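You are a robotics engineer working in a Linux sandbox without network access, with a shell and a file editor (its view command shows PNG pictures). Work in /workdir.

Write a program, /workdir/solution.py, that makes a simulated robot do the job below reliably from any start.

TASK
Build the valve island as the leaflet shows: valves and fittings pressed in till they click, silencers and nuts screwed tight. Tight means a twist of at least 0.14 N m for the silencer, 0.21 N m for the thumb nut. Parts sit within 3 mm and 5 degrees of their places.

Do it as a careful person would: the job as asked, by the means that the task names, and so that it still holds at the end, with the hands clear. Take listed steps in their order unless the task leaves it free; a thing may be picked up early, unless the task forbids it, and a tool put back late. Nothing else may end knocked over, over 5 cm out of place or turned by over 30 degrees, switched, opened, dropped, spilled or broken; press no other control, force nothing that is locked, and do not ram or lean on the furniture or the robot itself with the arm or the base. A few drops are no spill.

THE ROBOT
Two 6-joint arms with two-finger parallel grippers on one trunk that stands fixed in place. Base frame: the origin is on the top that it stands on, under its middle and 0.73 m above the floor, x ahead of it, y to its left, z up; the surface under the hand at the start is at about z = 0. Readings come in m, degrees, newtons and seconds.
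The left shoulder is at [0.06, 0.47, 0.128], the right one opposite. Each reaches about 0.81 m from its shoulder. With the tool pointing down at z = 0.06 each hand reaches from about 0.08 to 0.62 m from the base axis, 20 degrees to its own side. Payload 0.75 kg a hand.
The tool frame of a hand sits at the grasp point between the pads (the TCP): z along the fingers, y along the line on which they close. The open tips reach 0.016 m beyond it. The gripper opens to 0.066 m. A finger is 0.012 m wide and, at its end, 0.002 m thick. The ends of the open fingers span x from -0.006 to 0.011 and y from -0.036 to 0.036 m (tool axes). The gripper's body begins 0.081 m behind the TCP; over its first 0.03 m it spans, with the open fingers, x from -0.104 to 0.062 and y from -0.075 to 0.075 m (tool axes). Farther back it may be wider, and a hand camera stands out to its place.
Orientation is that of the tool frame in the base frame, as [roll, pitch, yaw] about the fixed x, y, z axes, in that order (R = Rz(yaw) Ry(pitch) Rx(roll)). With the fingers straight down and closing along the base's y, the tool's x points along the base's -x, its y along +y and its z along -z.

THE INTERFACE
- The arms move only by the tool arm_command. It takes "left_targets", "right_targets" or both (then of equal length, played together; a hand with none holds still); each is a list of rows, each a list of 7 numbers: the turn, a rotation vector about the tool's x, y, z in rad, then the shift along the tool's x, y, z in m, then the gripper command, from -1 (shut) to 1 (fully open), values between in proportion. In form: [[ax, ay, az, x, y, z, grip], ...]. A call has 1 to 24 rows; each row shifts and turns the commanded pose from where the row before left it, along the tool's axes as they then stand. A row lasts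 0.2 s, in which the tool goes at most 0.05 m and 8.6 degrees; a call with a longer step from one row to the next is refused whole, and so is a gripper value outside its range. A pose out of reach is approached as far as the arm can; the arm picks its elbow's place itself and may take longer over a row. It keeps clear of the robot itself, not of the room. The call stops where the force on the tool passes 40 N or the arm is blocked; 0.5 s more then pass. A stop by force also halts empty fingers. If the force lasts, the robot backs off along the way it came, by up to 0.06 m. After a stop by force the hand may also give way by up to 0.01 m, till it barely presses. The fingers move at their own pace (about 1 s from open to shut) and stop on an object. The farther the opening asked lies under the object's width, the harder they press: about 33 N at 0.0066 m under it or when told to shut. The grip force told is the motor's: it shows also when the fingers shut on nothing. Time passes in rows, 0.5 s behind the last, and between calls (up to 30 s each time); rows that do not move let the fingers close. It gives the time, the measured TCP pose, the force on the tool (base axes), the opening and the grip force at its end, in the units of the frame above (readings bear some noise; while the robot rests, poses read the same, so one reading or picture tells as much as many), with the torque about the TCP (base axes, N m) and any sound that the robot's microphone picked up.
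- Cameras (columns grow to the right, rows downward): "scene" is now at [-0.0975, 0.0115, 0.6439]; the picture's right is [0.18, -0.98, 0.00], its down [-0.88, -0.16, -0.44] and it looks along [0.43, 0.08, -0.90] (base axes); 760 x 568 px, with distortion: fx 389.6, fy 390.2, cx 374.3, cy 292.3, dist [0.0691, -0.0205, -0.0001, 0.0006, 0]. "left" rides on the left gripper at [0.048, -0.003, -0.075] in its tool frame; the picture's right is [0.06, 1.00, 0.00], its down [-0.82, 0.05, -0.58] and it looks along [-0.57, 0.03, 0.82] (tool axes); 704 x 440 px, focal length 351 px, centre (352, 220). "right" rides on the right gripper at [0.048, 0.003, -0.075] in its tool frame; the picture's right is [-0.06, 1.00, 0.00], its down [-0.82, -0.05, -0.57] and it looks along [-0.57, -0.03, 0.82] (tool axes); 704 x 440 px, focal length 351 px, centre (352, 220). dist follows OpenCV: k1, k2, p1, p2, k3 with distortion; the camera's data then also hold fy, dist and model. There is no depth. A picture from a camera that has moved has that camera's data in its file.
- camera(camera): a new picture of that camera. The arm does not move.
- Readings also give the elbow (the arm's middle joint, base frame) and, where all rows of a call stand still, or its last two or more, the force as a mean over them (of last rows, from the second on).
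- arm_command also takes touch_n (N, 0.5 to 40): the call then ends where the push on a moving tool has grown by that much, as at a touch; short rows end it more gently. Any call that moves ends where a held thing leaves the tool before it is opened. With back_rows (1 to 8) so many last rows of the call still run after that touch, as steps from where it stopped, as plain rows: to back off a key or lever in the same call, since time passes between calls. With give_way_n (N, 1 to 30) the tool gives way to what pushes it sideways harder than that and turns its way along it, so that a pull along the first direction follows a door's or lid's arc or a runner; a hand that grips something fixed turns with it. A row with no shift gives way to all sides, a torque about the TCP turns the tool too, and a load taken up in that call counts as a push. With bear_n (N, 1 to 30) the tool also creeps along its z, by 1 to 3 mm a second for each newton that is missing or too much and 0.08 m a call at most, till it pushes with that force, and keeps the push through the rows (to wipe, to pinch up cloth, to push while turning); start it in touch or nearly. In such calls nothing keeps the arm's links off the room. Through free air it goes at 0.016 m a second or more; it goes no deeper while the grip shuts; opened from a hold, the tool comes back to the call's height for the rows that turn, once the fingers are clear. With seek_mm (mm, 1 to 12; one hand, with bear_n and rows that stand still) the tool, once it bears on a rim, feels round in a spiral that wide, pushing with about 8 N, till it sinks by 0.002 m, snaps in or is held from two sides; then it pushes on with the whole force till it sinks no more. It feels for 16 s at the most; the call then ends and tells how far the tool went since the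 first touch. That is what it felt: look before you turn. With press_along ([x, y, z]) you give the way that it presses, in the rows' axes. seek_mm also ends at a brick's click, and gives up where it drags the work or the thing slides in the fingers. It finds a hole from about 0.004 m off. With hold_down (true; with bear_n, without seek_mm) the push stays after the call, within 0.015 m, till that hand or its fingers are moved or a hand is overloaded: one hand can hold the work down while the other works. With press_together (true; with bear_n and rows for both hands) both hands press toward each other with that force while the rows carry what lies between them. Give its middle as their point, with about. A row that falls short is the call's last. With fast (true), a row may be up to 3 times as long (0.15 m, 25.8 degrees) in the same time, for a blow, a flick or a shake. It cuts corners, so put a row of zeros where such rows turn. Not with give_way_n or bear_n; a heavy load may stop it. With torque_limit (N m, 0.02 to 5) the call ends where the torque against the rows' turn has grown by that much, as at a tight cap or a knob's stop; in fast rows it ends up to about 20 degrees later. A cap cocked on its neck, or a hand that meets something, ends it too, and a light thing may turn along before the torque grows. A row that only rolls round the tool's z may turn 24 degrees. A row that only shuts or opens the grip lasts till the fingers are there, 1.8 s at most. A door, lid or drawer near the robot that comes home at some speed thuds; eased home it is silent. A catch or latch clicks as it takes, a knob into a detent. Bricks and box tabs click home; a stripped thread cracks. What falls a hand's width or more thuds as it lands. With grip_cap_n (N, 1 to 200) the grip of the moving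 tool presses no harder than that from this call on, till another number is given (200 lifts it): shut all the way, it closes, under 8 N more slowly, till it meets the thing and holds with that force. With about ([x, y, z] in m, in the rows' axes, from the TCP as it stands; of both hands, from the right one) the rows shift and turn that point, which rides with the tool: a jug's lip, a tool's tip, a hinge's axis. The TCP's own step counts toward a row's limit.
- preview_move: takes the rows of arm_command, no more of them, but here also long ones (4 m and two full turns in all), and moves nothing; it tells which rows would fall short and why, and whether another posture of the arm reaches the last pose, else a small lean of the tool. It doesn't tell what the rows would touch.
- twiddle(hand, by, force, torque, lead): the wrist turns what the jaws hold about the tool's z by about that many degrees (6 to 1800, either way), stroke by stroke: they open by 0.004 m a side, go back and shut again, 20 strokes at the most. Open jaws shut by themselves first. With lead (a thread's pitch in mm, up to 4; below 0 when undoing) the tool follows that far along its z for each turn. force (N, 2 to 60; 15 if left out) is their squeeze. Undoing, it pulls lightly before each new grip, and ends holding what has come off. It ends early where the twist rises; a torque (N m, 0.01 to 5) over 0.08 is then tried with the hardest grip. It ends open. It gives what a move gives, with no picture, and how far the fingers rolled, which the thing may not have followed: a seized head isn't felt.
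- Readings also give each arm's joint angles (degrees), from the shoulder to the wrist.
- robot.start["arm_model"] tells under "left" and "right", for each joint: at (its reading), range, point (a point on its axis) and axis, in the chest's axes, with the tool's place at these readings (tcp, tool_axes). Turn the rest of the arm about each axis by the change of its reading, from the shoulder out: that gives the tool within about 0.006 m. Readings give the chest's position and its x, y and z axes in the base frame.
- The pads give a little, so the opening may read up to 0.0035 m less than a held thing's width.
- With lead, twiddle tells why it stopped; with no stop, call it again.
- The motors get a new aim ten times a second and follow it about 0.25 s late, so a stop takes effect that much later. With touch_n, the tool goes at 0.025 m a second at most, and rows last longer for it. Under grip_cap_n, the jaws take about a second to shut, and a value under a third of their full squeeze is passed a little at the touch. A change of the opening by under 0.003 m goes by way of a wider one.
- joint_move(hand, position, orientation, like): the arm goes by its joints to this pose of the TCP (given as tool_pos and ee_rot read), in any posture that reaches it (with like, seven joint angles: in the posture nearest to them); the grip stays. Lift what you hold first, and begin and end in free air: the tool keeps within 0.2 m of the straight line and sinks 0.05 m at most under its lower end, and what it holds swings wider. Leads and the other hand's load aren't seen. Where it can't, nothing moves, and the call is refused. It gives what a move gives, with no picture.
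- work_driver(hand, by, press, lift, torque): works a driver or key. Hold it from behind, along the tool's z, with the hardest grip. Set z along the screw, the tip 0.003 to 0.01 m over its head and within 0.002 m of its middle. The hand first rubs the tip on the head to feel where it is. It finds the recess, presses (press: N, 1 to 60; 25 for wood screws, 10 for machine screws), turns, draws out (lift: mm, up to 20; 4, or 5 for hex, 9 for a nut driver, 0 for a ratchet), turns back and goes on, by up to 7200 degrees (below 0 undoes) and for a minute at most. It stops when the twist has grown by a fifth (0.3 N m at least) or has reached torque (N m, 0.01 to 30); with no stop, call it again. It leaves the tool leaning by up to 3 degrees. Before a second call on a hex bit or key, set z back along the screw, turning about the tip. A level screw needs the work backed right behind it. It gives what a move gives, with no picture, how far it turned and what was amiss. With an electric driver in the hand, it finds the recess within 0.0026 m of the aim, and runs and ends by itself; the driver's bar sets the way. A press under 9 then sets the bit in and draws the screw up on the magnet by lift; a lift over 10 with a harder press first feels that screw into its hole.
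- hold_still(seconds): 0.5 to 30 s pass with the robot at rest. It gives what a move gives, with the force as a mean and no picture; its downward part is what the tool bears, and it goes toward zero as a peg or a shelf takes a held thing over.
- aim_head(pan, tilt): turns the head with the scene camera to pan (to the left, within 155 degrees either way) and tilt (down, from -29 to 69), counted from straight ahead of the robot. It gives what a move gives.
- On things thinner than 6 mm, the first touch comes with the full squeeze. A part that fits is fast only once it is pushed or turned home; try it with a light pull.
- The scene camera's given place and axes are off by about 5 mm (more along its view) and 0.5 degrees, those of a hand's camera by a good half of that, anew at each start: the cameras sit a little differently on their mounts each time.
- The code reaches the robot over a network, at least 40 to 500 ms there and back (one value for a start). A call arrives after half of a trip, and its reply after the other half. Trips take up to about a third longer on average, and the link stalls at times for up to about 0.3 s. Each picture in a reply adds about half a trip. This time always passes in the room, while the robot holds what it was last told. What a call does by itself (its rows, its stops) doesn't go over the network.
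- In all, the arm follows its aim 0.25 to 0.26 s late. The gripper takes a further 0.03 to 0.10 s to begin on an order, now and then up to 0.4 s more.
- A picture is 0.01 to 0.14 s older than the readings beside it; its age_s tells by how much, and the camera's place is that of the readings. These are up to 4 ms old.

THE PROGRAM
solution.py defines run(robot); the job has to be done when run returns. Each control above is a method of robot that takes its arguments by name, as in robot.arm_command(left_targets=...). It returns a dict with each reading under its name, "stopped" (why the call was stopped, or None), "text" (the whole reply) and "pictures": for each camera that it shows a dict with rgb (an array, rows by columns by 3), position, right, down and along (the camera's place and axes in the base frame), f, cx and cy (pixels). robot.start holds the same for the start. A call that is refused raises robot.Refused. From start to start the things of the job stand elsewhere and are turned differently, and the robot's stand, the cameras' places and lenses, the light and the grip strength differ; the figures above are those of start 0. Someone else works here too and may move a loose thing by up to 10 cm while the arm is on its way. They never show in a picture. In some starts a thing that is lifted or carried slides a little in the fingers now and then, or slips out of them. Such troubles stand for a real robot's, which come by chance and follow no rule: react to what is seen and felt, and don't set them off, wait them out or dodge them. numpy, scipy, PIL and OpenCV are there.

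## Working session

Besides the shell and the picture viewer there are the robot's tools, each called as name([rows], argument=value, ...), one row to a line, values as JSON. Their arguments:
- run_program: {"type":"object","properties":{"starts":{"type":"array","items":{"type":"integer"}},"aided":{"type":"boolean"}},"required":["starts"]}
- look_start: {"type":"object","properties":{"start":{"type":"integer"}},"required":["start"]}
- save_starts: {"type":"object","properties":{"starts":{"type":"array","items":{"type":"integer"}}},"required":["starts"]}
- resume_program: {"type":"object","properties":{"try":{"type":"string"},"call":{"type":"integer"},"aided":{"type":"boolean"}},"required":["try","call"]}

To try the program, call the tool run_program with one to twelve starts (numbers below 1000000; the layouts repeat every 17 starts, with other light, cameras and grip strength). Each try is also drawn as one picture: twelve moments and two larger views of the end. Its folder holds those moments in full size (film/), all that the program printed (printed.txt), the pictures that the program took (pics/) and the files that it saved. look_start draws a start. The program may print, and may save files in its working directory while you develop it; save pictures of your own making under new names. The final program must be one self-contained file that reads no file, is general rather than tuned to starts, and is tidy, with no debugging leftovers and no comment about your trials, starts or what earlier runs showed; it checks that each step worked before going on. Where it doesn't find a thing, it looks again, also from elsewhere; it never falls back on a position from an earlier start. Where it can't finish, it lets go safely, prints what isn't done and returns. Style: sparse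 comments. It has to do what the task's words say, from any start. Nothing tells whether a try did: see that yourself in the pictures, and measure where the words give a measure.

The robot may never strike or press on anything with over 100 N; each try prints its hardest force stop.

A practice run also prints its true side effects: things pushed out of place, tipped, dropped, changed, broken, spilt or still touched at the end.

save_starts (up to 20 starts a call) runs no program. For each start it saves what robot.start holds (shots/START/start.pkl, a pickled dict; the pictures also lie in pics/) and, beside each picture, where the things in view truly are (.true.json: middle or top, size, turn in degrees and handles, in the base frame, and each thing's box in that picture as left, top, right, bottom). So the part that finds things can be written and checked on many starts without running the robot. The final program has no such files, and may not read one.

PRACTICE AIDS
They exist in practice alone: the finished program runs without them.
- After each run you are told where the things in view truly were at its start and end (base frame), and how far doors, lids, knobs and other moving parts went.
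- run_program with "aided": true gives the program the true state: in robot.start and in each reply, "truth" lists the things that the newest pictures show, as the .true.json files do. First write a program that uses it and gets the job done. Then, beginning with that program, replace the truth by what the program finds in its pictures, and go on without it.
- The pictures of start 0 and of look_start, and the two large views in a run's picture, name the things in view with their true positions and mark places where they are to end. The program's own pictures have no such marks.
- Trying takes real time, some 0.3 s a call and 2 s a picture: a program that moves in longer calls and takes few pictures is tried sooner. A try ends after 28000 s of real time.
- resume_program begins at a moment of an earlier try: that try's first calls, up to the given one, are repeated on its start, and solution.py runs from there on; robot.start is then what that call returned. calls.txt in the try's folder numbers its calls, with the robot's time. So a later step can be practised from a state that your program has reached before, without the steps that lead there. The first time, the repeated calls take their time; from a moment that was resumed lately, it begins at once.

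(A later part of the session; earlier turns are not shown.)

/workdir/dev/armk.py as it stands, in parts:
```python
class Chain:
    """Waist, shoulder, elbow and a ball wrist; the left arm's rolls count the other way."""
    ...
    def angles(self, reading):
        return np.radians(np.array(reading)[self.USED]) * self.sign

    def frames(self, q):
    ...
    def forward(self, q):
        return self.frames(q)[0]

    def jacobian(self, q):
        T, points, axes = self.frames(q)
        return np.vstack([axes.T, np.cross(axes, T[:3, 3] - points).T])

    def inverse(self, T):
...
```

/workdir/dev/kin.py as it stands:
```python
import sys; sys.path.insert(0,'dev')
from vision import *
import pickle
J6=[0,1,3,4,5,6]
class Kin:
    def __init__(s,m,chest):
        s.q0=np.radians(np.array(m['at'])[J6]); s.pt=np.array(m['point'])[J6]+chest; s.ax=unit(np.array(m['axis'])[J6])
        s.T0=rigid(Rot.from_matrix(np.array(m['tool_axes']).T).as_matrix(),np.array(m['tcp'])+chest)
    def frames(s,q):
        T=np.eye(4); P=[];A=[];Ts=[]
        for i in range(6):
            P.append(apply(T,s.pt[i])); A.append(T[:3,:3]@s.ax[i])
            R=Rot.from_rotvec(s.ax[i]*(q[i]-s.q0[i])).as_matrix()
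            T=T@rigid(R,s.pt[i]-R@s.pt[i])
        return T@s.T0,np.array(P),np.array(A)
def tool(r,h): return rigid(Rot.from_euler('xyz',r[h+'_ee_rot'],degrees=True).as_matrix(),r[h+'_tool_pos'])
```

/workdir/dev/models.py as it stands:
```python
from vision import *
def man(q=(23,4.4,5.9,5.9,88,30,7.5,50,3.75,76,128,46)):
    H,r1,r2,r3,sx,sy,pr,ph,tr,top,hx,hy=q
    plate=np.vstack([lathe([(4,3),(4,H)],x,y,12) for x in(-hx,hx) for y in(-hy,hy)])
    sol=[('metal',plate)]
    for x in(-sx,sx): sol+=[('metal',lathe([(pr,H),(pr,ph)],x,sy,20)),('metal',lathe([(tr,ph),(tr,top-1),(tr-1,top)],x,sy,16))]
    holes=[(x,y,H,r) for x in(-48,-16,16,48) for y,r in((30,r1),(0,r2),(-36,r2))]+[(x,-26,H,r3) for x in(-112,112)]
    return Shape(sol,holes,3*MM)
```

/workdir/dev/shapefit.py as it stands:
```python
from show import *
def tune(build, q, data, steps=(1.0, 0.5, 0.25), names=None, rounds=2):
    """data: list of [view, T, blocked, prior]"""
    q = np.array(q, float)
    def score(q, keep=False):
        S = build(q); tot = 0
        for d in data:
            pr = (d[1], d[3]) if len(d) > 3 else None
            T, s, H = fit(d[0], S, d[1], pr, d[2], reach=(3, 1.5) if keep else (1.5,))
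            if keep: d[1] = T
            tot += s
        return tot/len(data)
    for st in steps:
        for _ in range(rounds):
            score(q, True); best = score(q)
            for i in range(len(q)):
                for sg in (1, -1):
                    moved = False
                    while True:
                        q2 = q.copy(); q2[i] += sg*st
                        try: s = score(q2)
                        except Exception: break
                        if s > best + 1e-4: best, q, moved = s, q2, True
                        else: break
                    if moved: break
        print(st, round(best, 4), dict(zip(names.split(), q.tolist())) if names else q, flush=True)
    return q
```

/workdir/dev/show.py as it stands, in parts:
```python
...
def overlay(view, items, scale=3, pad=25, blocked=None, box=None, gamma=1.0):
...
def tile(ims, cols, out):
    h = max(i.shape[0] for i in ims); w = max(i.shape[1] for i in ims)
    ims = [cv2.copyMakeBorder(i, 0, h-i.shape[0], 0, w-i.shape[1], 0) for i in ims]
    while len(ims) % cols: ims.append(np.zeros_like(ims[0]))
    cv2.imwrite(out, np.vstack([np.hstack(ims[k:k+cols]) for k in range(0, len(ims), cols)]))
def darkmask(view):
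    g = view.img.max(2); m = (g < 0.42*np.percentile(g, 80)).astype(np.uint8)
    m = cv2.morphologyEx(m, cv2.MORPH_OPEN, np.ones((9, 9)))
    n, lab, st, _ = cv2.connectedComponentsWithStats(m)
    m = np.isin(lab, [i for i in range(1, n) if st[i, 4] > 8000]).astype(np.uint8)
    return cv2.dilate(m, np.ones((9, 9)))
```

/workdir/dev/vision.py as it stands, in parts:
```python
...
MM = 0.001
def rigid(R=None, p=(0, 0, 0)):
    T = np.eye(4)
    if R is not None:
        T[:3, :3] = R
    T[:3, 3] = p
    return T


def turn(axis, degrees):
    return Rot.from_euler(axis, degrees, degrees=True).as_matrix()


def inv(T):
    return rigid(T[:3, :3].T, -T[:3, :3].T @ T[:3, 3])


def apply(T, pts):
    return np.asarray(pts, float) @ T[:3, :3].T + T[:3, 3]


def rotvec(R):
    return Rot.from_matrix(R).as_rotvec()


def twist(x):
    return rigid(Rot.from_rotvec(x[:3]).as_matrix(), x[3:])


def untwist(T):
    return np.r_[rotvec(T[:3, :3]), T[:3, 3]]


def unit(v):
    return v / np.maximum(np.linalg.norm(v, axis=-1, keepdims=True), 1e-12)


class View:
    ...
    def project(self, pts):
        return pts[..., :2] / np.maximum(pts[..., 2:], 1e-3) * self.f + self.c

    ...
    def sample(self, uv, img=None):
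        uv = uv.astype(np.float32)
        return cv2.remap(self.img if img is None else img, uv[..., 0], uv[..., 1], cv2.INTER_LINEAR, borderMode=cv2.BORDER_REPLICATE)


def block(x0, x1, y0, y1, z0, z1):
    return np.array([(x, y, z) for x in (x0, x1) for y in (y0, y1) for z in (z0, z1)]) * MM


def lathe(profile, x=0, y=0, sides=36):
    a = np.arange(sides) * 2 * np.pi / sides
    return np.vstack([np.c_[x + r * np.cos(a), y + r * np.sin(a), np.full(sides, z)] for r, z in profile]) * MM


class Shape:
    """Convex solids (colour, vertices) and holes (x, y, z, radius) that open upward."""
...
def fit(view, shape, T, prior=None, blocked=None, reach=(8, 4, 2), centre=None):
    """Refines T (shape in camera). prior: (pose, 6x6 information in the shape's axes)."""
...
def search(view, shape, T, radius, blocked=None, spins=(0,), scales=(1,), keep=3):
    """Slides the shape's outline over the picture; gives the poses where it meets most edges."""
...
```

```bash
cd /workdir; cat > dev/k3.py <<'EOF'
from kin import *
exec(open('dev/armk.py').read())
from scipy.optimize import least_squares
np.set_printoptions(precision=2,suppress=True,linewidth=200)
s0=pickle.load(open('shots/9/start.pkl','rb'))
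K={h:Chain(s0['arm_model'][h],np.array(s0['chest position'])) for h in('left','right')}
LOG,P=pickle.load(open('runs/006_start26/log.pkl','rb'))
L=[l for l in LOG if l['h']=='right' and l['qm'][0]>.9]
tau=np.array([K['right'].jacobian(l['qm']).T@np.r_[l['r']['right_torque'],l['r']['right_wrist_force']] for l in L]); dq=np.array([l['qm']-l['qc'] for l in L])
for j in range(6):
    c=np.polyfit(dq[:,j],tau[:,j],1); print(j,'kp,bias',c,'res',np.std(tau[:,j]-np.polyval(c,dq[:,j])).round(3),'max tau',np.abs(tau[:,j]).max().round(2))
R=pickle.load(open('dev/sweep.pkl','rb'))
def load(k,q):
    T,pt,ax=k.frames(q); com=[(pt[1]+pt[2])/2,(pt[2]+pt[3])/2,pt[3]+T[:3,2]*.09]; m=[.8,.7,.9]; first=[2,4,6]
    return np.array([sum(m[i]*np.cross(com[i]-pt[j],[0,0,-9.8])@ax[j] for i in range(3) if j<first[i]) for j in range(6)])
for st in (9,26,43):
  for h in('right','left'):
    k=K[h]; D=[d for d in R if d['st']==st and d['h']==h and d['r'][h+'_joint angles'][3]>45]
    C=inv(tool(D[0]['r'],h))@D[0]['read']
    def res(x,full=False):
        W=rigid(turn('z',-90),[.336,.006,0.0035]); out=[];E=[]
        for d in D:
            Tr=d['read']@inv(C); q=k.inverse(Tr)
            Tt=k.forward(q+x[:6]+load(k,q)*np.r_[0,x[12:14],x[14],x[14],0])
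            e=untwist(inv(d['T'])@inv(Tt@twist(x[6:12])@C)@W)
            out.append(np.linalg.cholesky(np.linalg.inv(np.linalg.inv(d['H'])+np.diag([.003]*3+[.0002]*3)**2)).T@e); E.append(e)
        if full: return np.array(E)
        return np.r_[np.ravel(out),x[:6]/.04,x[6:9]/.005,x[9:12]/.003,x[12:]/[.01,.02,.05]]
    s=least_squares(res,np.zeros(15),loss='soft_l1'); x=s.x
    print(st,h,len(D),'off',np.degrees(x[:6]),'cam',np.degrees(x[6:9]),x[9:12]*1e3,'sag deg/Nm',np.degrees(x[12:]),'rms',res(x,True).std(0)*[57,57,57,1e3,1e3,1e3])
print(load(k,np.radians([60,20,80,0,80,0])))
EOF
python3 dev/k3.py
python3 - <<'EOF'
import pickle,cv2,numpy as np
L=pickle.load(open('/workdir/runs/005_start9/log.pkl','rb'))
F=[l for l in L if l['tag']=='finger']
g=lambda im:np.clip((im[...,::-1]/255.)**0.55*255,0,255).astype(np.uint8)
ims=[cv2.resize(g(F[0]['pic']['rgb'])[125:215,x:x+90],None,fx=5,fy=5,interpolation=cv2.INTER_CUBIC) for x in (170,440)]
cv2.imwrite('/workdir/v/a.png',np.hstack(ims))
EOF
```

```text
0 kp,bias [29.85 -0.02] res 0.247 max tau 0.69
1 kp,bias [-19.68   0.43] res 0.783 max tau 2.0
2 kp,bias [158.58   0.41] res 1.424 max tau 2.93
3 kp,bias [18.25  0.01] res 0.132 max tau 0.32
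4 kp,bias [-97.62   0.18] res 1.557 max tau 2.57
5 kp,bias [11.01 -0.  ] res 0.035 max tau 0.11
9 right 12 off [-0.7  -1.39 -2.86  3.45 -2.36  2.32] cam [ 0.2  -0.12  0.03] [0.48 1.27 0.98] sag deg/Nm [-0.    1.19  0.83] rms [0.2  0.19 0.1  0.9  0.58 1.07]
9 left 14 off [ 0.35  0.81  0.17  0.4   1.6  -1.04] cam [-0.11  0.11 -0.01] [ 1.   -2.4  -2.25] sag deg/Nm [-0.07 -0.22 -0.05] rms [0.24 0.22 0.09 0.26 0.31 0.29]
26 right 12 off [-0.72 -1.57 -2.17  3.43 -2.37  2.65] cam [0.22 0.04 0.03] [-2.31  0.29  9.36] sag deg/Nm [0.02 1.03 0.64] rms [0.19 0.17 0.11 0.56 0.5  0.73]
26 left 14 off [ 0.38  0.89  0.15  0.46  1.61 -0.8 ] cam [-0.02  0.17 -0.01] [-0.21 -0.13  0.36] sag deg/Nm [-0.08 -0.21 -0.21] rms [0.25 0.23 0.09 0.3  0.28 0.28]
43 right 12 off [-0.72 -1.97  0.03  3.53 -2.35  1.98] cam [ 0.22 -0.03  0.02] [ 6.66  0.4  -3.07] sag deg/Nm [0.11 0.42 0.06] rms [0.15 0.11 0.13 0.34 0.44 0.21]
43 left 14 off [ 0.39  0.87  0.54  0.41  1.7  -1.16] cam [-0.11  0.2  -0.02] [2.02 0.67 3.16] sag deg/Nm [-0.07 -0.34 -0.18] rms [0.23 0.17 0.06 0.28 0.26 0.22]
[0.   6.73 3.62 0.   0.   0.  ]
```

View /workdir/v/a.png

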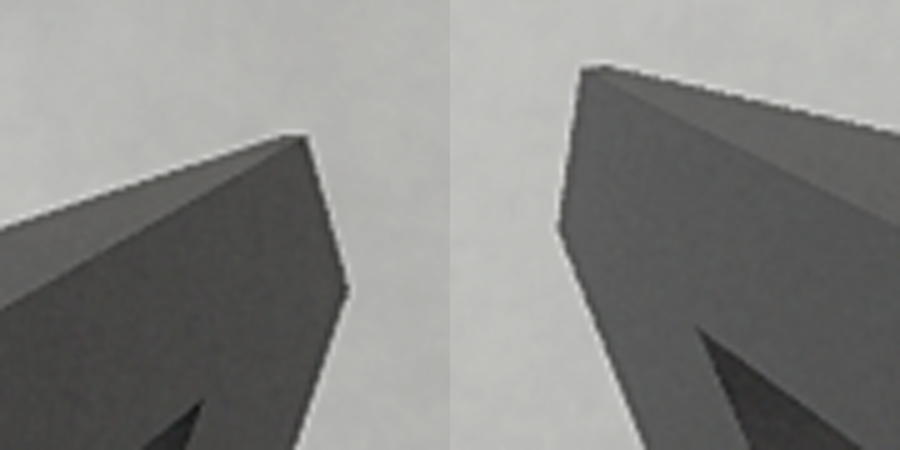

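```bash
cd /workdir; cat > dev/f1.py <<'EOF'
from kin import *
from show import *
np.set_printoptions(precision=2,suppress=True,linewidth=200)
from scipy.optimize import least_squares
def lines(v):
    g=v.img.mean(2); m=(g<0.42*np.percentile(g[:130],60)).astype(np.uint8)
    m=cv2.morphologyEx(m,cv2.MORPH_OPEN,np.ones((3,3)))
    n,lab,st,_=cv2.connectedComponentsWithStats(m); out={}
    for i in np.argsort(-st[1:,4])[:2]+1:
        c=max(cv2.findContours((lab==i).astype(np.uint8),cv2.RETR_EXTERNAL,cv2.CHAIN_APPROX_NONE)[0],key=len)[:,0]
        side=-1 if c[:,0].mean()<352 else 1
        k=np.argmin(c[:,1]+side*.8*c[:,0]); c=np.roll(c,-k,0)
        if c[20,1]<c[-20,1]: c=np.roll(c[::-1],1,0)
        res=[]
        for seg in (c[4:24],c[42:150],c[-75:-10]):
            d=unit((seg[-1]-seg[0])*1.); nrm=np.array([-d[1],d[0]]); s=np.arange(-4,4.01,.1)
            p=v.sample(seg[:,None]+s[None,:,None]*nrm,g); gr=np.abs(np.diff(p,axis=1))**2
            pts=seg+((gr*(s[1:]-.05)).sum(1)/gr.sum(1))[:,None]*nrm
            l=cv2.fitLine(pts.astype(np.float32),cv2.DIST_HUBER,0,.01,.01).ravel()
            res.append(np.array([l[2:]+l[:2]*((pts[j]-l[2:])@l[:2]) for j in(0,-1)]))
        out[side]=res
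    return out
obs=[];cams=[]
for st in(9,26,43):
    L=[l for l in pickle.load(open(f'runs/005_start{st}/log.pkl','rb')) if l['tag']=='finger']
    for h in('right','left'):
        F=[l for l in L if l['h']==h][:5]
        cams.append(inv(tool(F[0]['r'],h))@View(F[0]['pic']).read)
        for l in F:
            v=View(l['pic']); obs.append((len(cams)-1,l['r'][h+'_finger_gap'],v,lines(v)))
def res(x):
    A,B,I,O,A2=x[:15].reshape(5,3)*MM; out=[]
    for c,gap,v,ls in obs:
        T=inv(cams[c]@twist(x[15+6*c:21+6*c]*MM))
        for side,segs in ls.items():
            for (p,q),seg in zip(((A,B),(B,I),(A2,O)),segs):
                uv=v.project(apply(T,[(a+[0,gap/2,0])*[1,side,1] for a in(p,q)])); d=unit(uv[1]-uv[0])
                out+=list((seg-uv[0])@[-d[1],d[0]])
    e=x[15:].reshape(-1,6)
    return np.r_[out,(e[:,:3]/4).ravel()*.3,(e[:,3:]/3).ravel()*.3,(x[[2,5]]-16)*3,(x[0]-x[3]-12)*.1,x[8]+20,x[11]+20,x[14]-16]
s=least_squares(res,np.r_[6,0,16,-6,0,16,-12,0,-20,14,15,-20,6,2,16,np.zeros(36)],loss='soft_l1',f_scale=.3)
print(s.x[:15].reshape(5,3)); print(s.x[15:].reshape(-1,6)); print(np.percentile(np.abs(s.fun),[50,90,99]))
print(res(s.x)[:60].reshape(-1,12))
EOF
python3 dev/f1.py
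```

```text
[[  8.73  -0.02  16.01]
 [ -3.25  -0.08  15.99]
 [-16.19   3.57 -20.  ]
 [ 13.87  17.77 -20.  ]
 [  6.73   1.65  16.  ]]
[[-2.08 -4.3  -1.5   1.49  2.04 -0.2 ]
 [ 1.12  4.45  2.58 -2.92  2.45 -3.18]
 [-1.14 -7.79  2.12  0.62 -1.14  7.66]
 [ 3.    0.64  3.67 -0.35  1.55 -0.09]
 [-2.46 -0.89 -6.54 -0.15 -1.92 -6.05]
 [ 0.65  3.01  2.97  0.07 -1.84  0.97]]
[ 0.15  0.44 41.69]
[[ 0.04  0.12  0.1   0.41  0.04 -0.08 -0.08  0.01  0.1  -0.03  0.04 -0.05]
 [-0.03 -0.1  -0.08  0.2  -0.08 -0.15 -0.07  0.17  0.15  0.14  0.03 -0.08]
 [-0.44 -0.04 -0.15 -0.12 -0.18 -0.27  0.08  0.2   0.25  0.27 -0.02 -0.14]
 [-0.1   0.3   0.15  0.42 -0.05 -0.11 -0.31 -0.16 -0.13 -0.12 -0.25 -0.34]
 [ 0.04 -0.13  0.05  0.06 -0.14 -0.16 -0.19 -0.    0.01  0.05 -0.25 -0.35]]
```

```bash
cd /workdir; cat >> dev/models.py <<'EOF'
def valve(q=(9,36,-6,10.7,29.7,10.2,4.9,3.4,-12,18,-29.5)):
    z1,z2,yc,w,l,wc,r1,r2,y1,y2,y0=q
    return Shape([('body',block(-w,w,-l,l,z1,z2)),('black',block(-wc,wc,y0,yc,z2,58.7)),('brass',lathe([(r1,0),(r1,z1)],0,y1,16)),('brass',lathe([(r2,0),(r2,z1)],0,y2,16))])
def fitting(q=(4.9,9,7.4,25,26.5,6.5,2.8,6.3)):
    r0,z1,r1,z2,z3,r2,rh,r3=q
    return Shape([('brass',lathe([(r0,0),(r0,z1)])),('metal',lathe([(r1,z1),(r1,z2),(r3,z3)])),('blue',lathe([(r2,z3),(r2,31)]))],[(0,0,31,rh)])
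def silencer(q=(4.5,9,12.8,19,12,45,9)):
    r0,z1,r1,z2,r2,z3,r3=q
    return Shape([('brass',lathe([(r0,0),(r0,z1)])),('black',lathe([(r1,z1),(r1,z2)])),('bronze',lathe([(r2,z2),(r2,z3),(r3,51)]))])
def nut(q=(8,15,13.8,4.5)):
    r0,z1,r1,rh=q
    return Shape([('brass',lathe([(r0,0),(r0,z1)])),('black',lathe([(r1,z1),(r1,27)]))],[(0,0,27,rh)])
def rail(q=(11,6,45,4,88,4.8)):
    w,t,rl,rw,hx,rh=q
    return Shape([('navy',np.vstack([lathe([(4,0),(4,t)],x,y,12) for x in(-96,96) for y in(4-w,w-4)])),('navy',block(-rl,rl,-rw,rw,t,29.8))],[(x,0,t,rh) for x in(-hx,hx)],2*MM)
EOF
cat > dev/p1.py <<'EOF'
from kin import *
from shapefit import *
from models import *
np.set_printoptions(precision=2,suppress=True,linewidth=200)
L=pickle.load(open('runs/004_start11/log.pkl','rb'))
ims=[]
for build,names,ids,W in((valve,'z1 z2 yc w l wc r1 r2 y1 y2 y0',range(8,14),rigid(turn('z',-157),[.422,-.06,0])),(fitting,'r0 z1 r1 z2 z3 r2 rh r3',[14],rigid(None,[.46,-.168,0])),(silencer,'r0 z1 r1 z2 r2 z3 r3',[15,16],rigid(None,[.451,-.353,0])),(nut,'r0 z1 r1 rh',[17,18],rigid(None,[.248,-.306,0]))):
    S=build(); D=[]
    for i in ids:
        v=View(L[i]['pic']); b=darkmask(v); info=np.diag([100.]*3+[1e3]*3)
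        T,s,H=max((fit(v,S,T,(T,info),b) for T in search(v,S,inv(v.read)@W,50,b,(-3,0,3),(.92,.96,1,1.04,1.08))),key=lambda r:r[1])
        D.append([v,T,b,info]); print(round(s,2),end=' ')
    q=tune(build,build.__defaults__[0],D,names=names,steps=(.6,.3,.15))
    ims+=[overlay(d[0],[(build(q),d[1])],3,pad=6,blocked=d[2])[::-1,::-1] for d in D[:1]]
tile(ims,4,'v/a.png')
EOF
python3 dev/p1.py
```

```text
0.51 0.65 0.6 0.65 0.61 0.6 0.6 0.7382 {'z1': 10.2, 'z2': 36.0, 'yc': -8.999999999999998, 'w': 10.7, 'l': 30.3, 'wc': 10.799999999999999, 'r1': 2.5000000000000004, 'r2': 1.5999999999999996, 'y1': -12.0, 'y2': 18.0, 'y0': -30.1}
0.3 0.7697 {'z1': 10.5, 'z2': 36.599999999999994, 'yc': -8.699999999999998, 'w': 10.7, 'l': 30.3, 'wc': 10.799999999999999, 'r1': 2.5000000000000004, 'r2': 1.8999999999999997, 'y1': -11.7, 'y2': 18.3, 'y0': -30.1}
0.15 0.7707 {'z1': 10.8, 'z2': 36.599999999999994, 'yc': -8.699999999999998, 'w': 10.7, 'l': 30.150000000000002, 'wc': 10.649999999999999, 'r1': 2.2000000000000006, 'r2': 1.5999999999999999, 'y1': -11.399999999999999, 'y2': 18.45, 'y0': -30.25}
0.65 0.6 0.7965 {'r0': 5.5, 'z1': 10.799999999999999, 'r1': 8.0, 'z2': 25.6, 'z3': 27.1, 'r2': 7.1, 'rh': 2.8, 'r3': 6.8999999999999995}
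0.3 0.8232 {'r0': 5.2, 'z1': 11.1, 'r1': 7.7, 'z2': 25.6, 'z3': 27.400000000000002, 'r2': 6.8, 'rh': 2.8, 'r3': 6.8999999999999995}
0.15 0.8361 {'r0': 5.05, 'z1': 10.95, 'r1': 7.7, 'z2': 25.75, 'z3': 27.400000000000002, 'r2': 6.8, 'rh': 2.8, 'r3': 6.8999999999999995}
0.77 0.79 0.6 0.8064 {'r0': 2.6999999999999997, 'z1': 9.0, 'r1': 12.8, 'z2': 19.6, 'r2': 12.0, 'z3': 45.0, 'r3': 9.0}
0.3 0.8097 {'r0': 2.6999999999999997, 'z1': 9.3, 'r1': 12.8, 'z2': 19.6, 'r2': 12.0, 'z3': 44.7, 'r3': 9.0}
0.15 0.8123 {'r0': 2.55, 'z1': 9.450000000000001, 'r1': 12.8, 'z2': 19.75, 'r2': 12.0, 'z3': 44.85, 'r3': 9.0}
0.82 0.78 0.6 0.8419 {'r0': 8.6, 'z1': 15.0, 'r1': 14.4, 'rh': 4.5}
0.3 0.8456 {'r0': 8.9, 'z1': 15.0, 'r1': 14.4, 'rh': 4.5}
0.15 0.8485 {'r0': 9.05, 'z1': 14.85, 'r1': 14.55, 'rh': 4.5}
```

View /workdir/v/a.png

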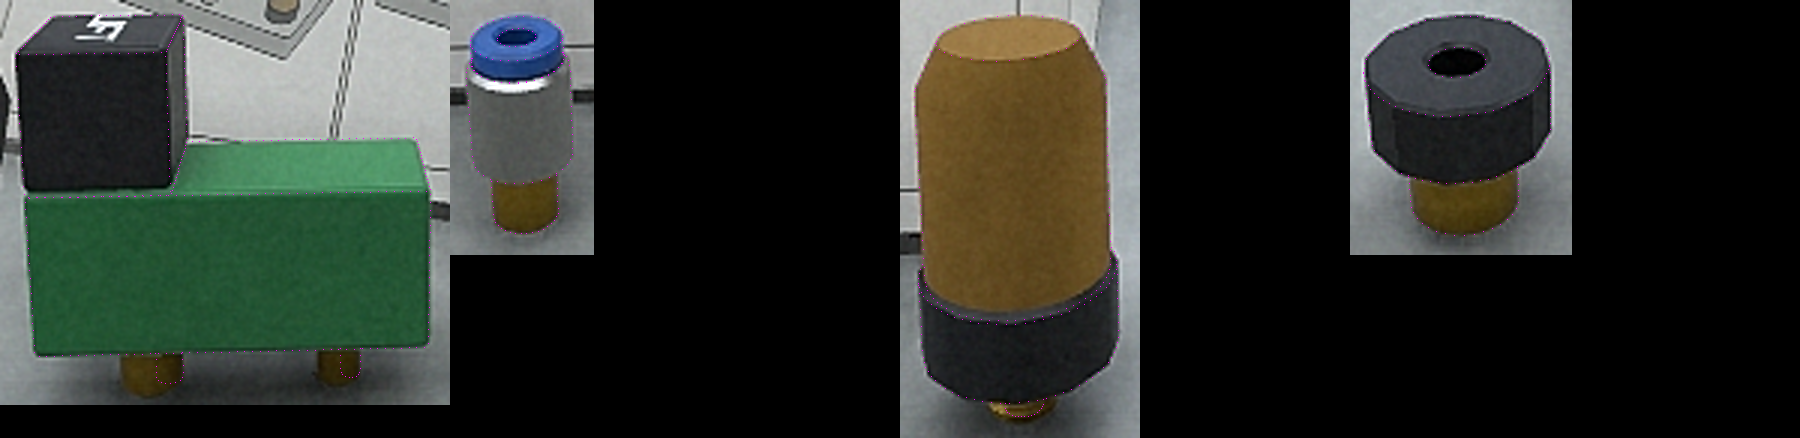

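```bash
cd /workdir; ls runs/004_start11/film runs/006_start26/film | tr '\n' ' '; python3 -c "
import cv2
im=cv2.imread('runs/004_start11/film.png'); print(im.shape); h=im.shape[0]; cv2.imwrite('v/a.png',cv2.resize(im,None,fx=.75,fy=.75,interpolation=cv2.INTER_AREA))"
```

```text
runs/004_start11/film: 00_0s.png 01_6s.png 02_12s.png 03_18s.png 04_24s.png 05_32s.png 06_44s.png 07_51s.png 08_57s.png 09_63s.png 10_70s.png 11_70s.png  runs/006_start26/film: 00_0s.png 01_11s.png 02_33s.png 03_48s.png 04_64s.png 05_80s.png 06_98s.png 07_110s.png 08_130s.png 09_147s.png 10_175s.png 11_187s.png (1000, 1280, 3)
```

View /workdir/v/a.png

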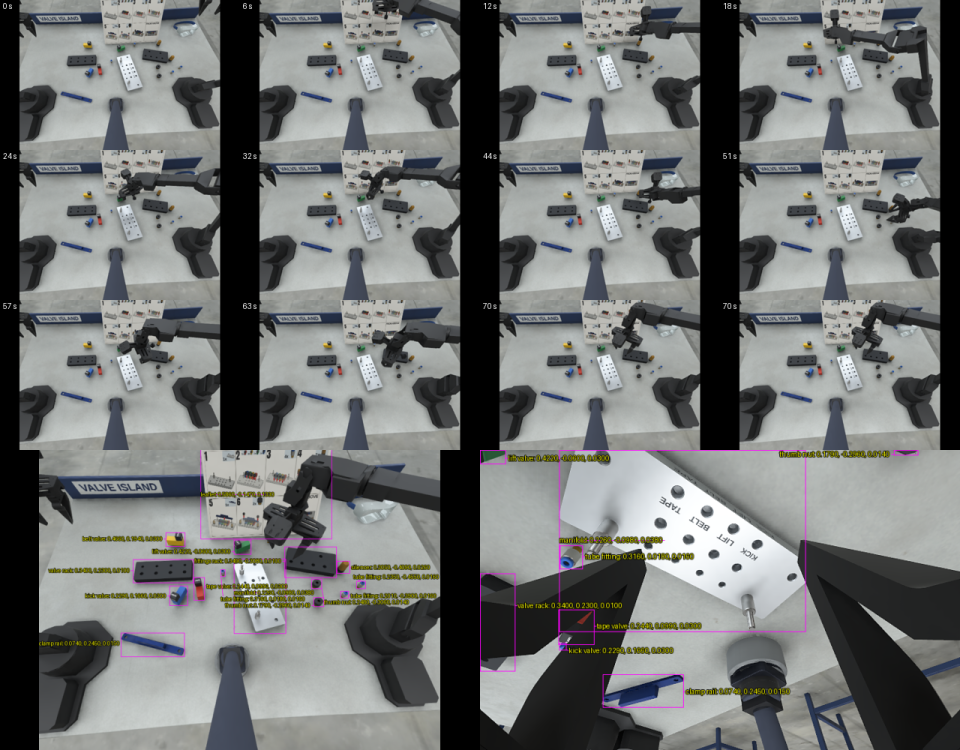

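```bash
cd /workdir; mkdir -p src; cp dev/vision.py src/10_vision.py; cp dev/armk.py src/30_chain.py; cat > src/35_arm.py <<'EOF'


def pointing(p, yaw=0.0, pitch=0.0):
    """Tool pose with the fingers down; a positive pitch swings them away from the camera's side."""
    return rigid(turn('z', yaw) @ turn('y', 180 - pitch), p)


def moved(T, d):
    return rigid(T[:3, :3], T[:3, 3] + d)


class Arm:
    """Works in true poses: what the motors read, corrected by a learnt offset and sag of each joint."""
    STICK = np.radians([0.27, 0.55, 0.5, 0.13, 0.15, 0.22])

    def __init__(self, robot, side):
        self.robot, self.side = robot, side
        self.chain = Chain(robot.start['arm_model'][side], np.array(robot.start['chest position']))
        self.error = np.zeros(9)
        self.grip = 1.0
        self.sounds = ''
        self.note(robot.start)
        self.aim = self.q.copy()
        self.mount = inv(self.chain.forward(self.q)) @ View(robot.start['pictures'][side]).read
        self.lens = self.mount

    def note(self, reply):
        self.reply = reply
        R = Rot.from_euler('xyz', reply[self.side + '_ee_rot'], degrees=True).as_matrix()
        self.q = self.chain.refine(rigid(R, reply[self.side + '_tool_pos']), self.chain.angles(reply[self.side + '_joint angles']))
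        self.gap = reply[self.side + '_finger_gap']
        self.force = np.array(reply[self.side + '_wrist_force'])
        return reply

    def slack(self, q, error=None):
        e = self.error if error is None else error
        T, points, axes = self.chain.frames(q)
        load = np.cross(T[:3, 3] - points, [0, 0, -1]) * axes
        load = load.sum(1)
        return e[:6] + load * np.array([0, e[6], e[7], e[8], e[8], 0])

    def pose(self, error=None):
        return self.chain.forward(self.q + self.slack(self.q, error))

    def solve(self, T):
        q = self.chain.inverse(T)
        return None if q is None else q - self.slack(q - self.error[:6])

    def play(self, aims, grips=None, **options):
        rows, T = [], self.chain.forward(self.aim)
        for i, q in enumerate(aims):
            T1 = self.chain.forward(q)
            rows.append([float(v) for v in untwist(inv(T) @ T1)] + [float(self.grip if grips is None else grips[i])])
            T = T1
        if grips is not None:
            self.grip = grips[-1]
        for i in range(0, len(rows), 24):
            self.note(self.robot.arm_command(**{self.side + '_targets': rows[i:i + 24]}, **options))
            if self.reply['stopped']:
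                self.aim = self.q.copy()
                return False
        self.aim = np.array(aims[-1])
        return True

    def track(self, path, **options):
        """Follows joint angles, each aim led by the joint's friction."""
        lead, last, aims = self.aim - self.q, self.q, []
        driven = np.zeros(6, bool)
        for q in path:
            going = np.abs(q - last) > 2e-4
            lead = np.where(going, np.sign(q - last) * self.STICK, lead)
            last = np.where(going, q, last)
            driven |= going
            aims.append(last + lead)
        done = self.play(aims, **options)
        if done:
            self.aim = self.q + np.where(driven, lead, np.clip(self.aim - self.q, -self.STICK, self.STICK))
        return done

    def settle(self, T, within=0.4 * MM, tries=6):
        for _ in range(tries):
            miss = untwist(inv(self.pose()) @ T)
            if np.linalg.norm(miss[3:] @ T[:2, :3].T) < within and np.linalg.norm(miss[3:]) < 3 * within and np.linalg.norm(miss[:3]) < 12 * within:
                return True
            self.track([self.solve(T)] * 2)
        return False

    def line(self, T, step=0.02, **options):
        T0 = self.pose()
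        spin = rotvec(T0[:3, :3].T @ T[:3, :3])
        n = int(max(np.linalg.norm(T[:3, 3] - T0[:3, 3]) / step, np.linalg.norm(spin) / 0.08)) + 2
        s = np.arange(1, n + 1) / n
        s = (s + s * s * (3 - 2 * s)) / 2
        poses = [rigid(T0[:3, :3] @ Rot.from_rotvec(spin * a).as_matrix(), T0[:3, 3] + (T - T0)[:3, 3] * a) for a in s]
        return self.track([self.solve(P) for P in poses], **options)

    def swing(self, T, **options):
        q0, q1 = self.q, self.solve(T)
        dense = q0 + np.linspace(0, 1, 12)[:, None] * (q1 - q0)
        poses = [self.chain.forward(q) for q in dense]
        steps = np.array([untwist(inv(a) @ b) for a, b in zip(poses, poses[1:])])
        n = int(11 * max(np.linalg.norm(steps[:, :3], axis=1).max() / 0.1, np.linalg.norm(steps[:, 3:], axis=1).max() / 0.03)) + 2
        s = np.arange(1, n + 1) / n
        s = (s + s * s * (3 - 2 * s)) / 2
        return self.track(list(q0 + s[:, None] * (q1 - q0)), **options)

    def open(self, gap, **options):
        self.play([self.aim], [np.clip(gap / 0.033 - 1, -1, 1)], **options)

    def look(self):
        view = View(self.robot.camera(camera=self.side)['pictures'][self.side])
        self.q = self.chain.refine(view.read @ inv(self.mount), self.q)
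        return view
EOF
cat >> src/30_chain.py <<'EOF'

    def refine(self, T, q):
        for _ in range(3):
            now = self.forward(q)
            miss = np.r_[rotvec(T[:3, :3] @ now[:3, :3].T), T[:3, 3] - now[:3, 3]]
            J = self.jacobian(q) * np.array([0.2] * 3 + [1] * 3)[:, None]
            q = q + np.linalg.solve(J.T @ J + 1e-6 * np.eye(6), J.T @ (miss * ([0.2] * 3 + [1] * 3)))
        return q
EOF
cat src/10_vision.py src/30_chain.py src/35_arm.py > solution.py; cat >> solution.py <<'EOF'
import pickle
def run(robot):
    np.set_printoptions(precision=2,suppress=True,linewidth=200)
    out=open('out.txt','w'); PICS=[]
    L,R=Arm(robot,'left'),Arm(robot,'right')
    def pic(a,tag,cam=None):
        c=robot.camera(camera=cam or a.side); PICS.append(dict(tag=tag,h=a.side,pic=c['pictures'][cam or a.side],r={k:v for k,v in a.reply.items() if k not in('truth','pictures')},L=L.pose(),R=R.pose()))
    def look(a,P,d,yaw,pitch,v=-.15,tag=''):
        T=pointing([0,0,0],yaw,pitch); ray=unit(np.array([0,v,1.]))*d
        T[:3,3]=P-apply(T@a.lens,ray); a.swing(T); a.settle(T,.002,2); pic(a,tag)
    L.swing(pointing([.3,.5,.2])); rng=np.random.default_rng(0)
    for p in([.3,-.02,.12],[.33,-.3,.12]):
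        R.swing(pointing(p,30))
        for k in range(6):
            T=pointing(p+rng.normal(size=3)*.002,30+rng.normal()*.3); e=[]
            for i in range(4):
                R.track([R.solve(T)]*2); e.append(1e3*(R.pose()-T)[:3,3])
            print(*e,np.degrees(untwist(inv(R.pose())@T)[:3]),file=out)
        for k in range(5):
            T=moved(T,[0,0,-.002]); R.track([R.solve(T)]*2); print('down',1e3*(R.pose()-T)[:3,3],R.force,file=out)
    # layout 1: lying kick valve (95,267), rail (300,409), lift valve (298,233), silencer (331,-214), fitting (340,-359), nut (232,-222)
    R.swing(pointing([.2,-.35,.16],0,20)); look(R,[.340,-.359,.03],.14,0,40,-.1,'fitting')
    look(R,[.340,-.359,.05],.15,0,15,-.2,'fitting')
    R.swing(pointing([.25,-.3,.16],50,20)); look(R,[.331,-.214,.04],.15,70,42,-.1,'silencer')
    look(R,[.232,-.222,.035],.14,70,42,-.1,'nut')
    R.swing(pointing([.25,-.2,.16],50,20)); look(R,[.386,-.006,.05],.22,60,40,-.1,'man'); look(R,[.386,-.006,.04],.25,-10,35,-.15,'man')
    look(R,[.39,-.24,.02],.25,0,0,-.3,'frack')
    R.swing(pointing([.3,-.4,.2],0,0))
    look(L,[.3,.409,.03],.2,-12,0,-.3,'rail'); look(L,[.3,.409,.04],.2,-12,25,-.25,'rail'); look(L,[.3,.409,.03],.22,-60,10,-.2,'rail'); look(L,[.3,.409,.03],.22,60,10,-.2,'rail')
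    look(L,[.39,.33,.02],.25,0,0,-.3,'vrack')
    L.swing(pointing([.2,.3,.16],-100,0))
    look(L,[.095,.267,.02],.16,-81,0,-.2,'lying'); look(L,[.095,.267,.02],.16,-150,10,-.2,'lying')
    L.swing(pointing([.2,.25,.16],-50,0)); look(L,[.298,.233,.04],.15,-10,35,-.1,'valve')
    L.swing(pointing([.25,.2,.25],-90,50))
    for yaw in(0,90,180):
        R.swing(pointing([.25,-.17,.17],yaw+10)); pic(L,'gripper')
    R.swing(pointing([.3,-.4,.2],0,0)); L.swing(pointing([.2,.25,.2],-125,45)); pic(L,'mast')
    L.swing(pointing([.45,.42,.2],-60,45)); pic(L,'leaflet')
    L.swing(pointing([.3,.55,.2],0,0)); R.swing(pointing([.3,-.55,.2],0,0))
    robot.aim_head(pan=0,tilt=62); pic(L,'scene','scene')
    pickle.dump(PICS,open('log.pkl','wb')); out.close()
EOF
```

```text
(no output)
```

run_program(starts=[1], aided=true)

```text
start 1: the program ran to its end; ended at 170 s after 118 calls; force stops 0; side effects: none; picture: runs/007_start1/film.png
truly, at the start (base frame, m): manifold middle [0.386, -0.006, 0.038], turned -131.0 degrees; clamp rail middle [0.3, 0.409, 0.015], turned 78.0 degrees; kick valve middle [0.095, 0.267, 0.011], turned 9.0 degrees; lift valve middle [0.298, 0.233, 0.03], turned 73.0 degrees; belt valve middle [0.475, 0.217, 0.03], turned -148.0 degrees; tube fitting middle [0.212, -0.05, 0.016], turned -45.0 degrees; tube fitting middle [0.167, 0.025, 0.016], turned 57.0 degrees; tube fitting middle [0.34, -0.359, 0.016], turned -56.0 degrees; tube fitting middle [0.384, -0.414, 0.016], turned -121.0 degrees; silencer middle [0.331, -0.214, 0.026], turned -11.0 degrees; silencer middle [0.488, -0.262, 0.026], turned -116.0 degrees; thumb nut middle [0.477, -0.2, 0.014], turned 4.0 degrees; thumb nut middle [0.232, -0.222, 0.014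], turned 6.0 degrees; fittings rack middle [0.39, -0.24, 0.01], turned -90.0 degrees; leaflet middle [0.629, 0.068, 0.133], turned -89.0 degrees; valve rack middle [0.39, 0.33, 0.01], turned -90.0 degrees
truly, at the end (base frame, m): manifold middle [0.386, -0.006, 0.038], turned -131.0 degrees; clamp rail middle [0.3, 0.409, 0.015], turned 78.0 degrees; kick valve middle [0.095, 0.267, 0.011], turned 9.0 degrees; lift valve middle [0.298, 0.233, 0.03], turned 73.0 degrees; belt valve middle [0.475, 0.217, 0.03], turned -148.0 degrees; tape valve middle [0.444, 0.509, 0.03], turned 180.0 degrees; tube fitting middle [0.212, -0.05, 0.016], turned -45.0 degrees; tube fitting middle [0.167, 0.025, 0.016], turned 57.0 degrees; tube fitting middle [0.34, -0.359, 0.016], turned -56.0 degrees; tube fitting middle [0.384, -0.414, 0.016], turned -121.0 degrees; silencer middle [0.331, -0.214, 0.026], turned -11.0 degrees; silencer middle [0.488, -0.262, 0.026], turned -116.0 degrees; thumb nut middle [0.477, -0.2, 0.014], turned 4.0 degrees; thumb nut middle [0.232, -0.222, 0.014], turned 6.0 degrees; valve rack middle [0.39, 0.33, 0.01], turned -90.0 degrees; safety goggles middle [0.65, -0.5, 0.037], turned -78.0 degrees
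```

```bash
cd /workdir; cat runs/007_start1/out.txt; python3 - <<'EOF'
import pickle,cv2,numpy as np,sys
sys.path.insert(0,'dev'); from show import tile
L=pickle.load(open('/workdir/runs/007_start1/log.pkl','rb'))
print([(i,l['tag']) for i,l in enumerate(L)])
g=lambda im:np.clip((im[::-1,::-1,::-1]/255.)**0.7*255,0,255).astype(np.uint8)
tile([cv2.resize(g(l['pic']['rgb']),None,fx=.7,fy=.7,interpolation=cv2.INTER_AREA) for l in L[15:20]]+[cv2.resize(g(L[8]['pic']['rgb']),None,fx=.7,fy=.7,interpolation=cv2.INTER_AREA)],3,'v/a.png')
EOF
```

```text
[-0.25 -0.94 -4.18] [ 0.35  0.56 -0.58] [-0.45  1.36  2.42] [-0.25 -0.94 -3.28] [-0.2   0.    0.07]
[ 0.67 -0.02  4.09] [-0.33 -0.32 -2.31] [1.27 0.08 2.69] [-0.53 -0.02  0.79] [-0.   -0.2   0.12]
[-1.29  0.13 -4.15] [ 0.91 -0.27  1.35] [0.21 0.13 1.15] [-1.19  0.53 -1.15] [ 0.2   0.   -0.01]
[0.75 0.24 3.89] [-1.45  0.44 -2.21] [ 0.15  0.04 -0.21] [-0.35 -0.56 -0.71] [-0.2  -0.2   0.12]
[0.19 0.03 2.48] [ 1.19  0.03 -0.52] [ 0.19 -0.07  1.18] [ 0.09 -0.47 -1.12] [-0.3   0.    0.49]
[-1.94  0.17  1.53] [1.06 0.37 0.03] [-0.14 -0.53 -1.37] [0.56 1.57 1.33] [0.1  0.3  0.09]
down [-2.14 -1.03 -4.47] [3.6 7.5 0.1]
down [ 1.86 -0.23  3.83] [-3.3 -6.7 -2.2]
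down [-0.54 -0.03 -1.77] [1.  1.8 2.3]
down [1.06 0.87 2.23] [-3.5 -7.8 -1.3]
down [-0.94 -1.23 -3.07] [1.  1.2 2.4]
[-0.61  0.31 -0.31] [-0.31 -0.19  0.49] [ 0.39 -0.29 -0.41] [0.19 0.31 1.69] [-0.    0.2  -0.02]
[ 0.62 -0.64  0.32] [-0.88 -0.84 -2.78] [-1.18  0.86  1.82] [ 0.22  0.16 -1.28] [-0.2   0.1   0.06]
[1.12 0.22 1.47] [-0.48 -0.68 -1.33] [ 0.02  0.12 -0.53] [-0.38  1.22  0.77] [0.2  0.2  0.39]
[-0.59 -1.64 -0.17] [ 1.41  1.86 -0.27] [-0.69 -1.04  0.13] [0.61 1.06 0.03] [ 0.4  -0.1  -0.35]
[ 1.52 -1.23  2.31] [-0.48  1.17 -0.69] [-0.78 -1.13 -0.49] [-1.08  0.37 -1.09] [ 0.2   0.2  -0.43]
[ 0.27  0.13 -0.52] [0.67 0.23 2.18] [-1.33 -1.07 -1.62] [ 1.07 -0.07 -0.02] [-0.3  -0.1   0.01]
down [-0.73  0.03  0.18] [3.5 3.4 0.2]
down [ 0.37 -0.87 -1.82] [ 0.2 -1.   1.2]
down [0.17 0.13 1.08] [ 3.3  2.3 -0.7]
down [-0.33  0.83 -0.72] [-0.5 -0.2  1.5]
down [-0.23  0.33  0.28] [1.  1.5 2.1]
[(0, 'fitting'), (1, 'fitting'), (2, 'silencer'), (3, 'nut'), (4, 'man'), (5, 'man'), (6, 'frack'), (7, 'rail'), (8, 'rail'), (9, 'rail'), (10, 'rail'), (11, 'vrack'), (12, 'lying'), (13, 'lying'), (14, 'valve'), (15, 'gripper'), (16, 'gripper'), (17, 'gripper'), (18, 'mast'), (19, 'leaflet'), (20, 'scene')]
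```

View /workdir/v/a.png

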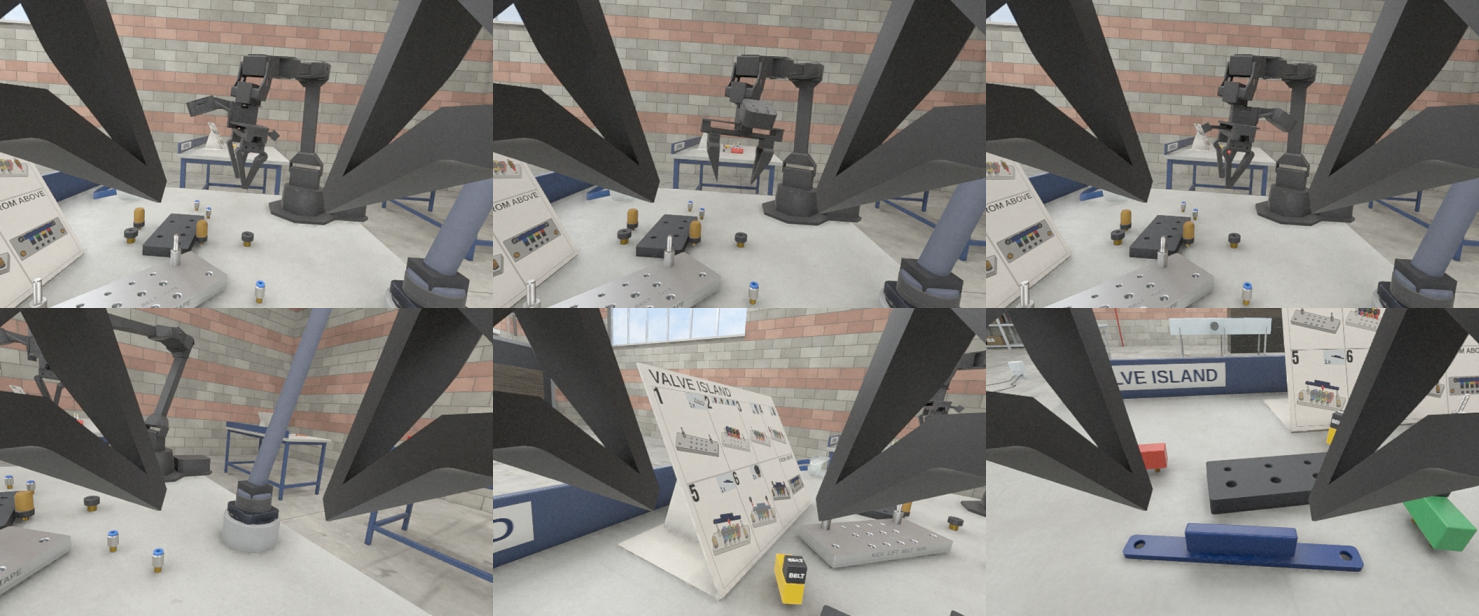

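```bash
cd /workdir; cat src/10_vision.py src/30_chain.py src/35_arm.py > solution.py; cat >> solution.py <<'EOF'
import pickle
def run(robot):
    L,R=Arm(robot,'left'),Arm(robot,'right'); LOG=[]
    L.swing(pointing([.3,.5,.2])); rng=np.random.default_rng(0)
    for p in([.3,-.02,.14],[.33,-.3,.14]):
        R.swing(pointing(p,30)); q=R.aim.copy(); B=np.radians([.3,.6,-.6,.2,.2,.3]); seq=[]
        for a in list(np.arange(0,3.1,.5))+list(np.arange(2.5,-3.1,-.5))+[-3,-3,0,.25,.5,-1.5,-1.75,1,1.25,1.25,0,0]:
            R.play([q+a*B]*2); seq.append((a,R.q-q,R.force))
        LOG.append((B,seq))
    pickle.dump(LOG,open('log.pkl','wb'))
EOF
```

```text
(no output)
```

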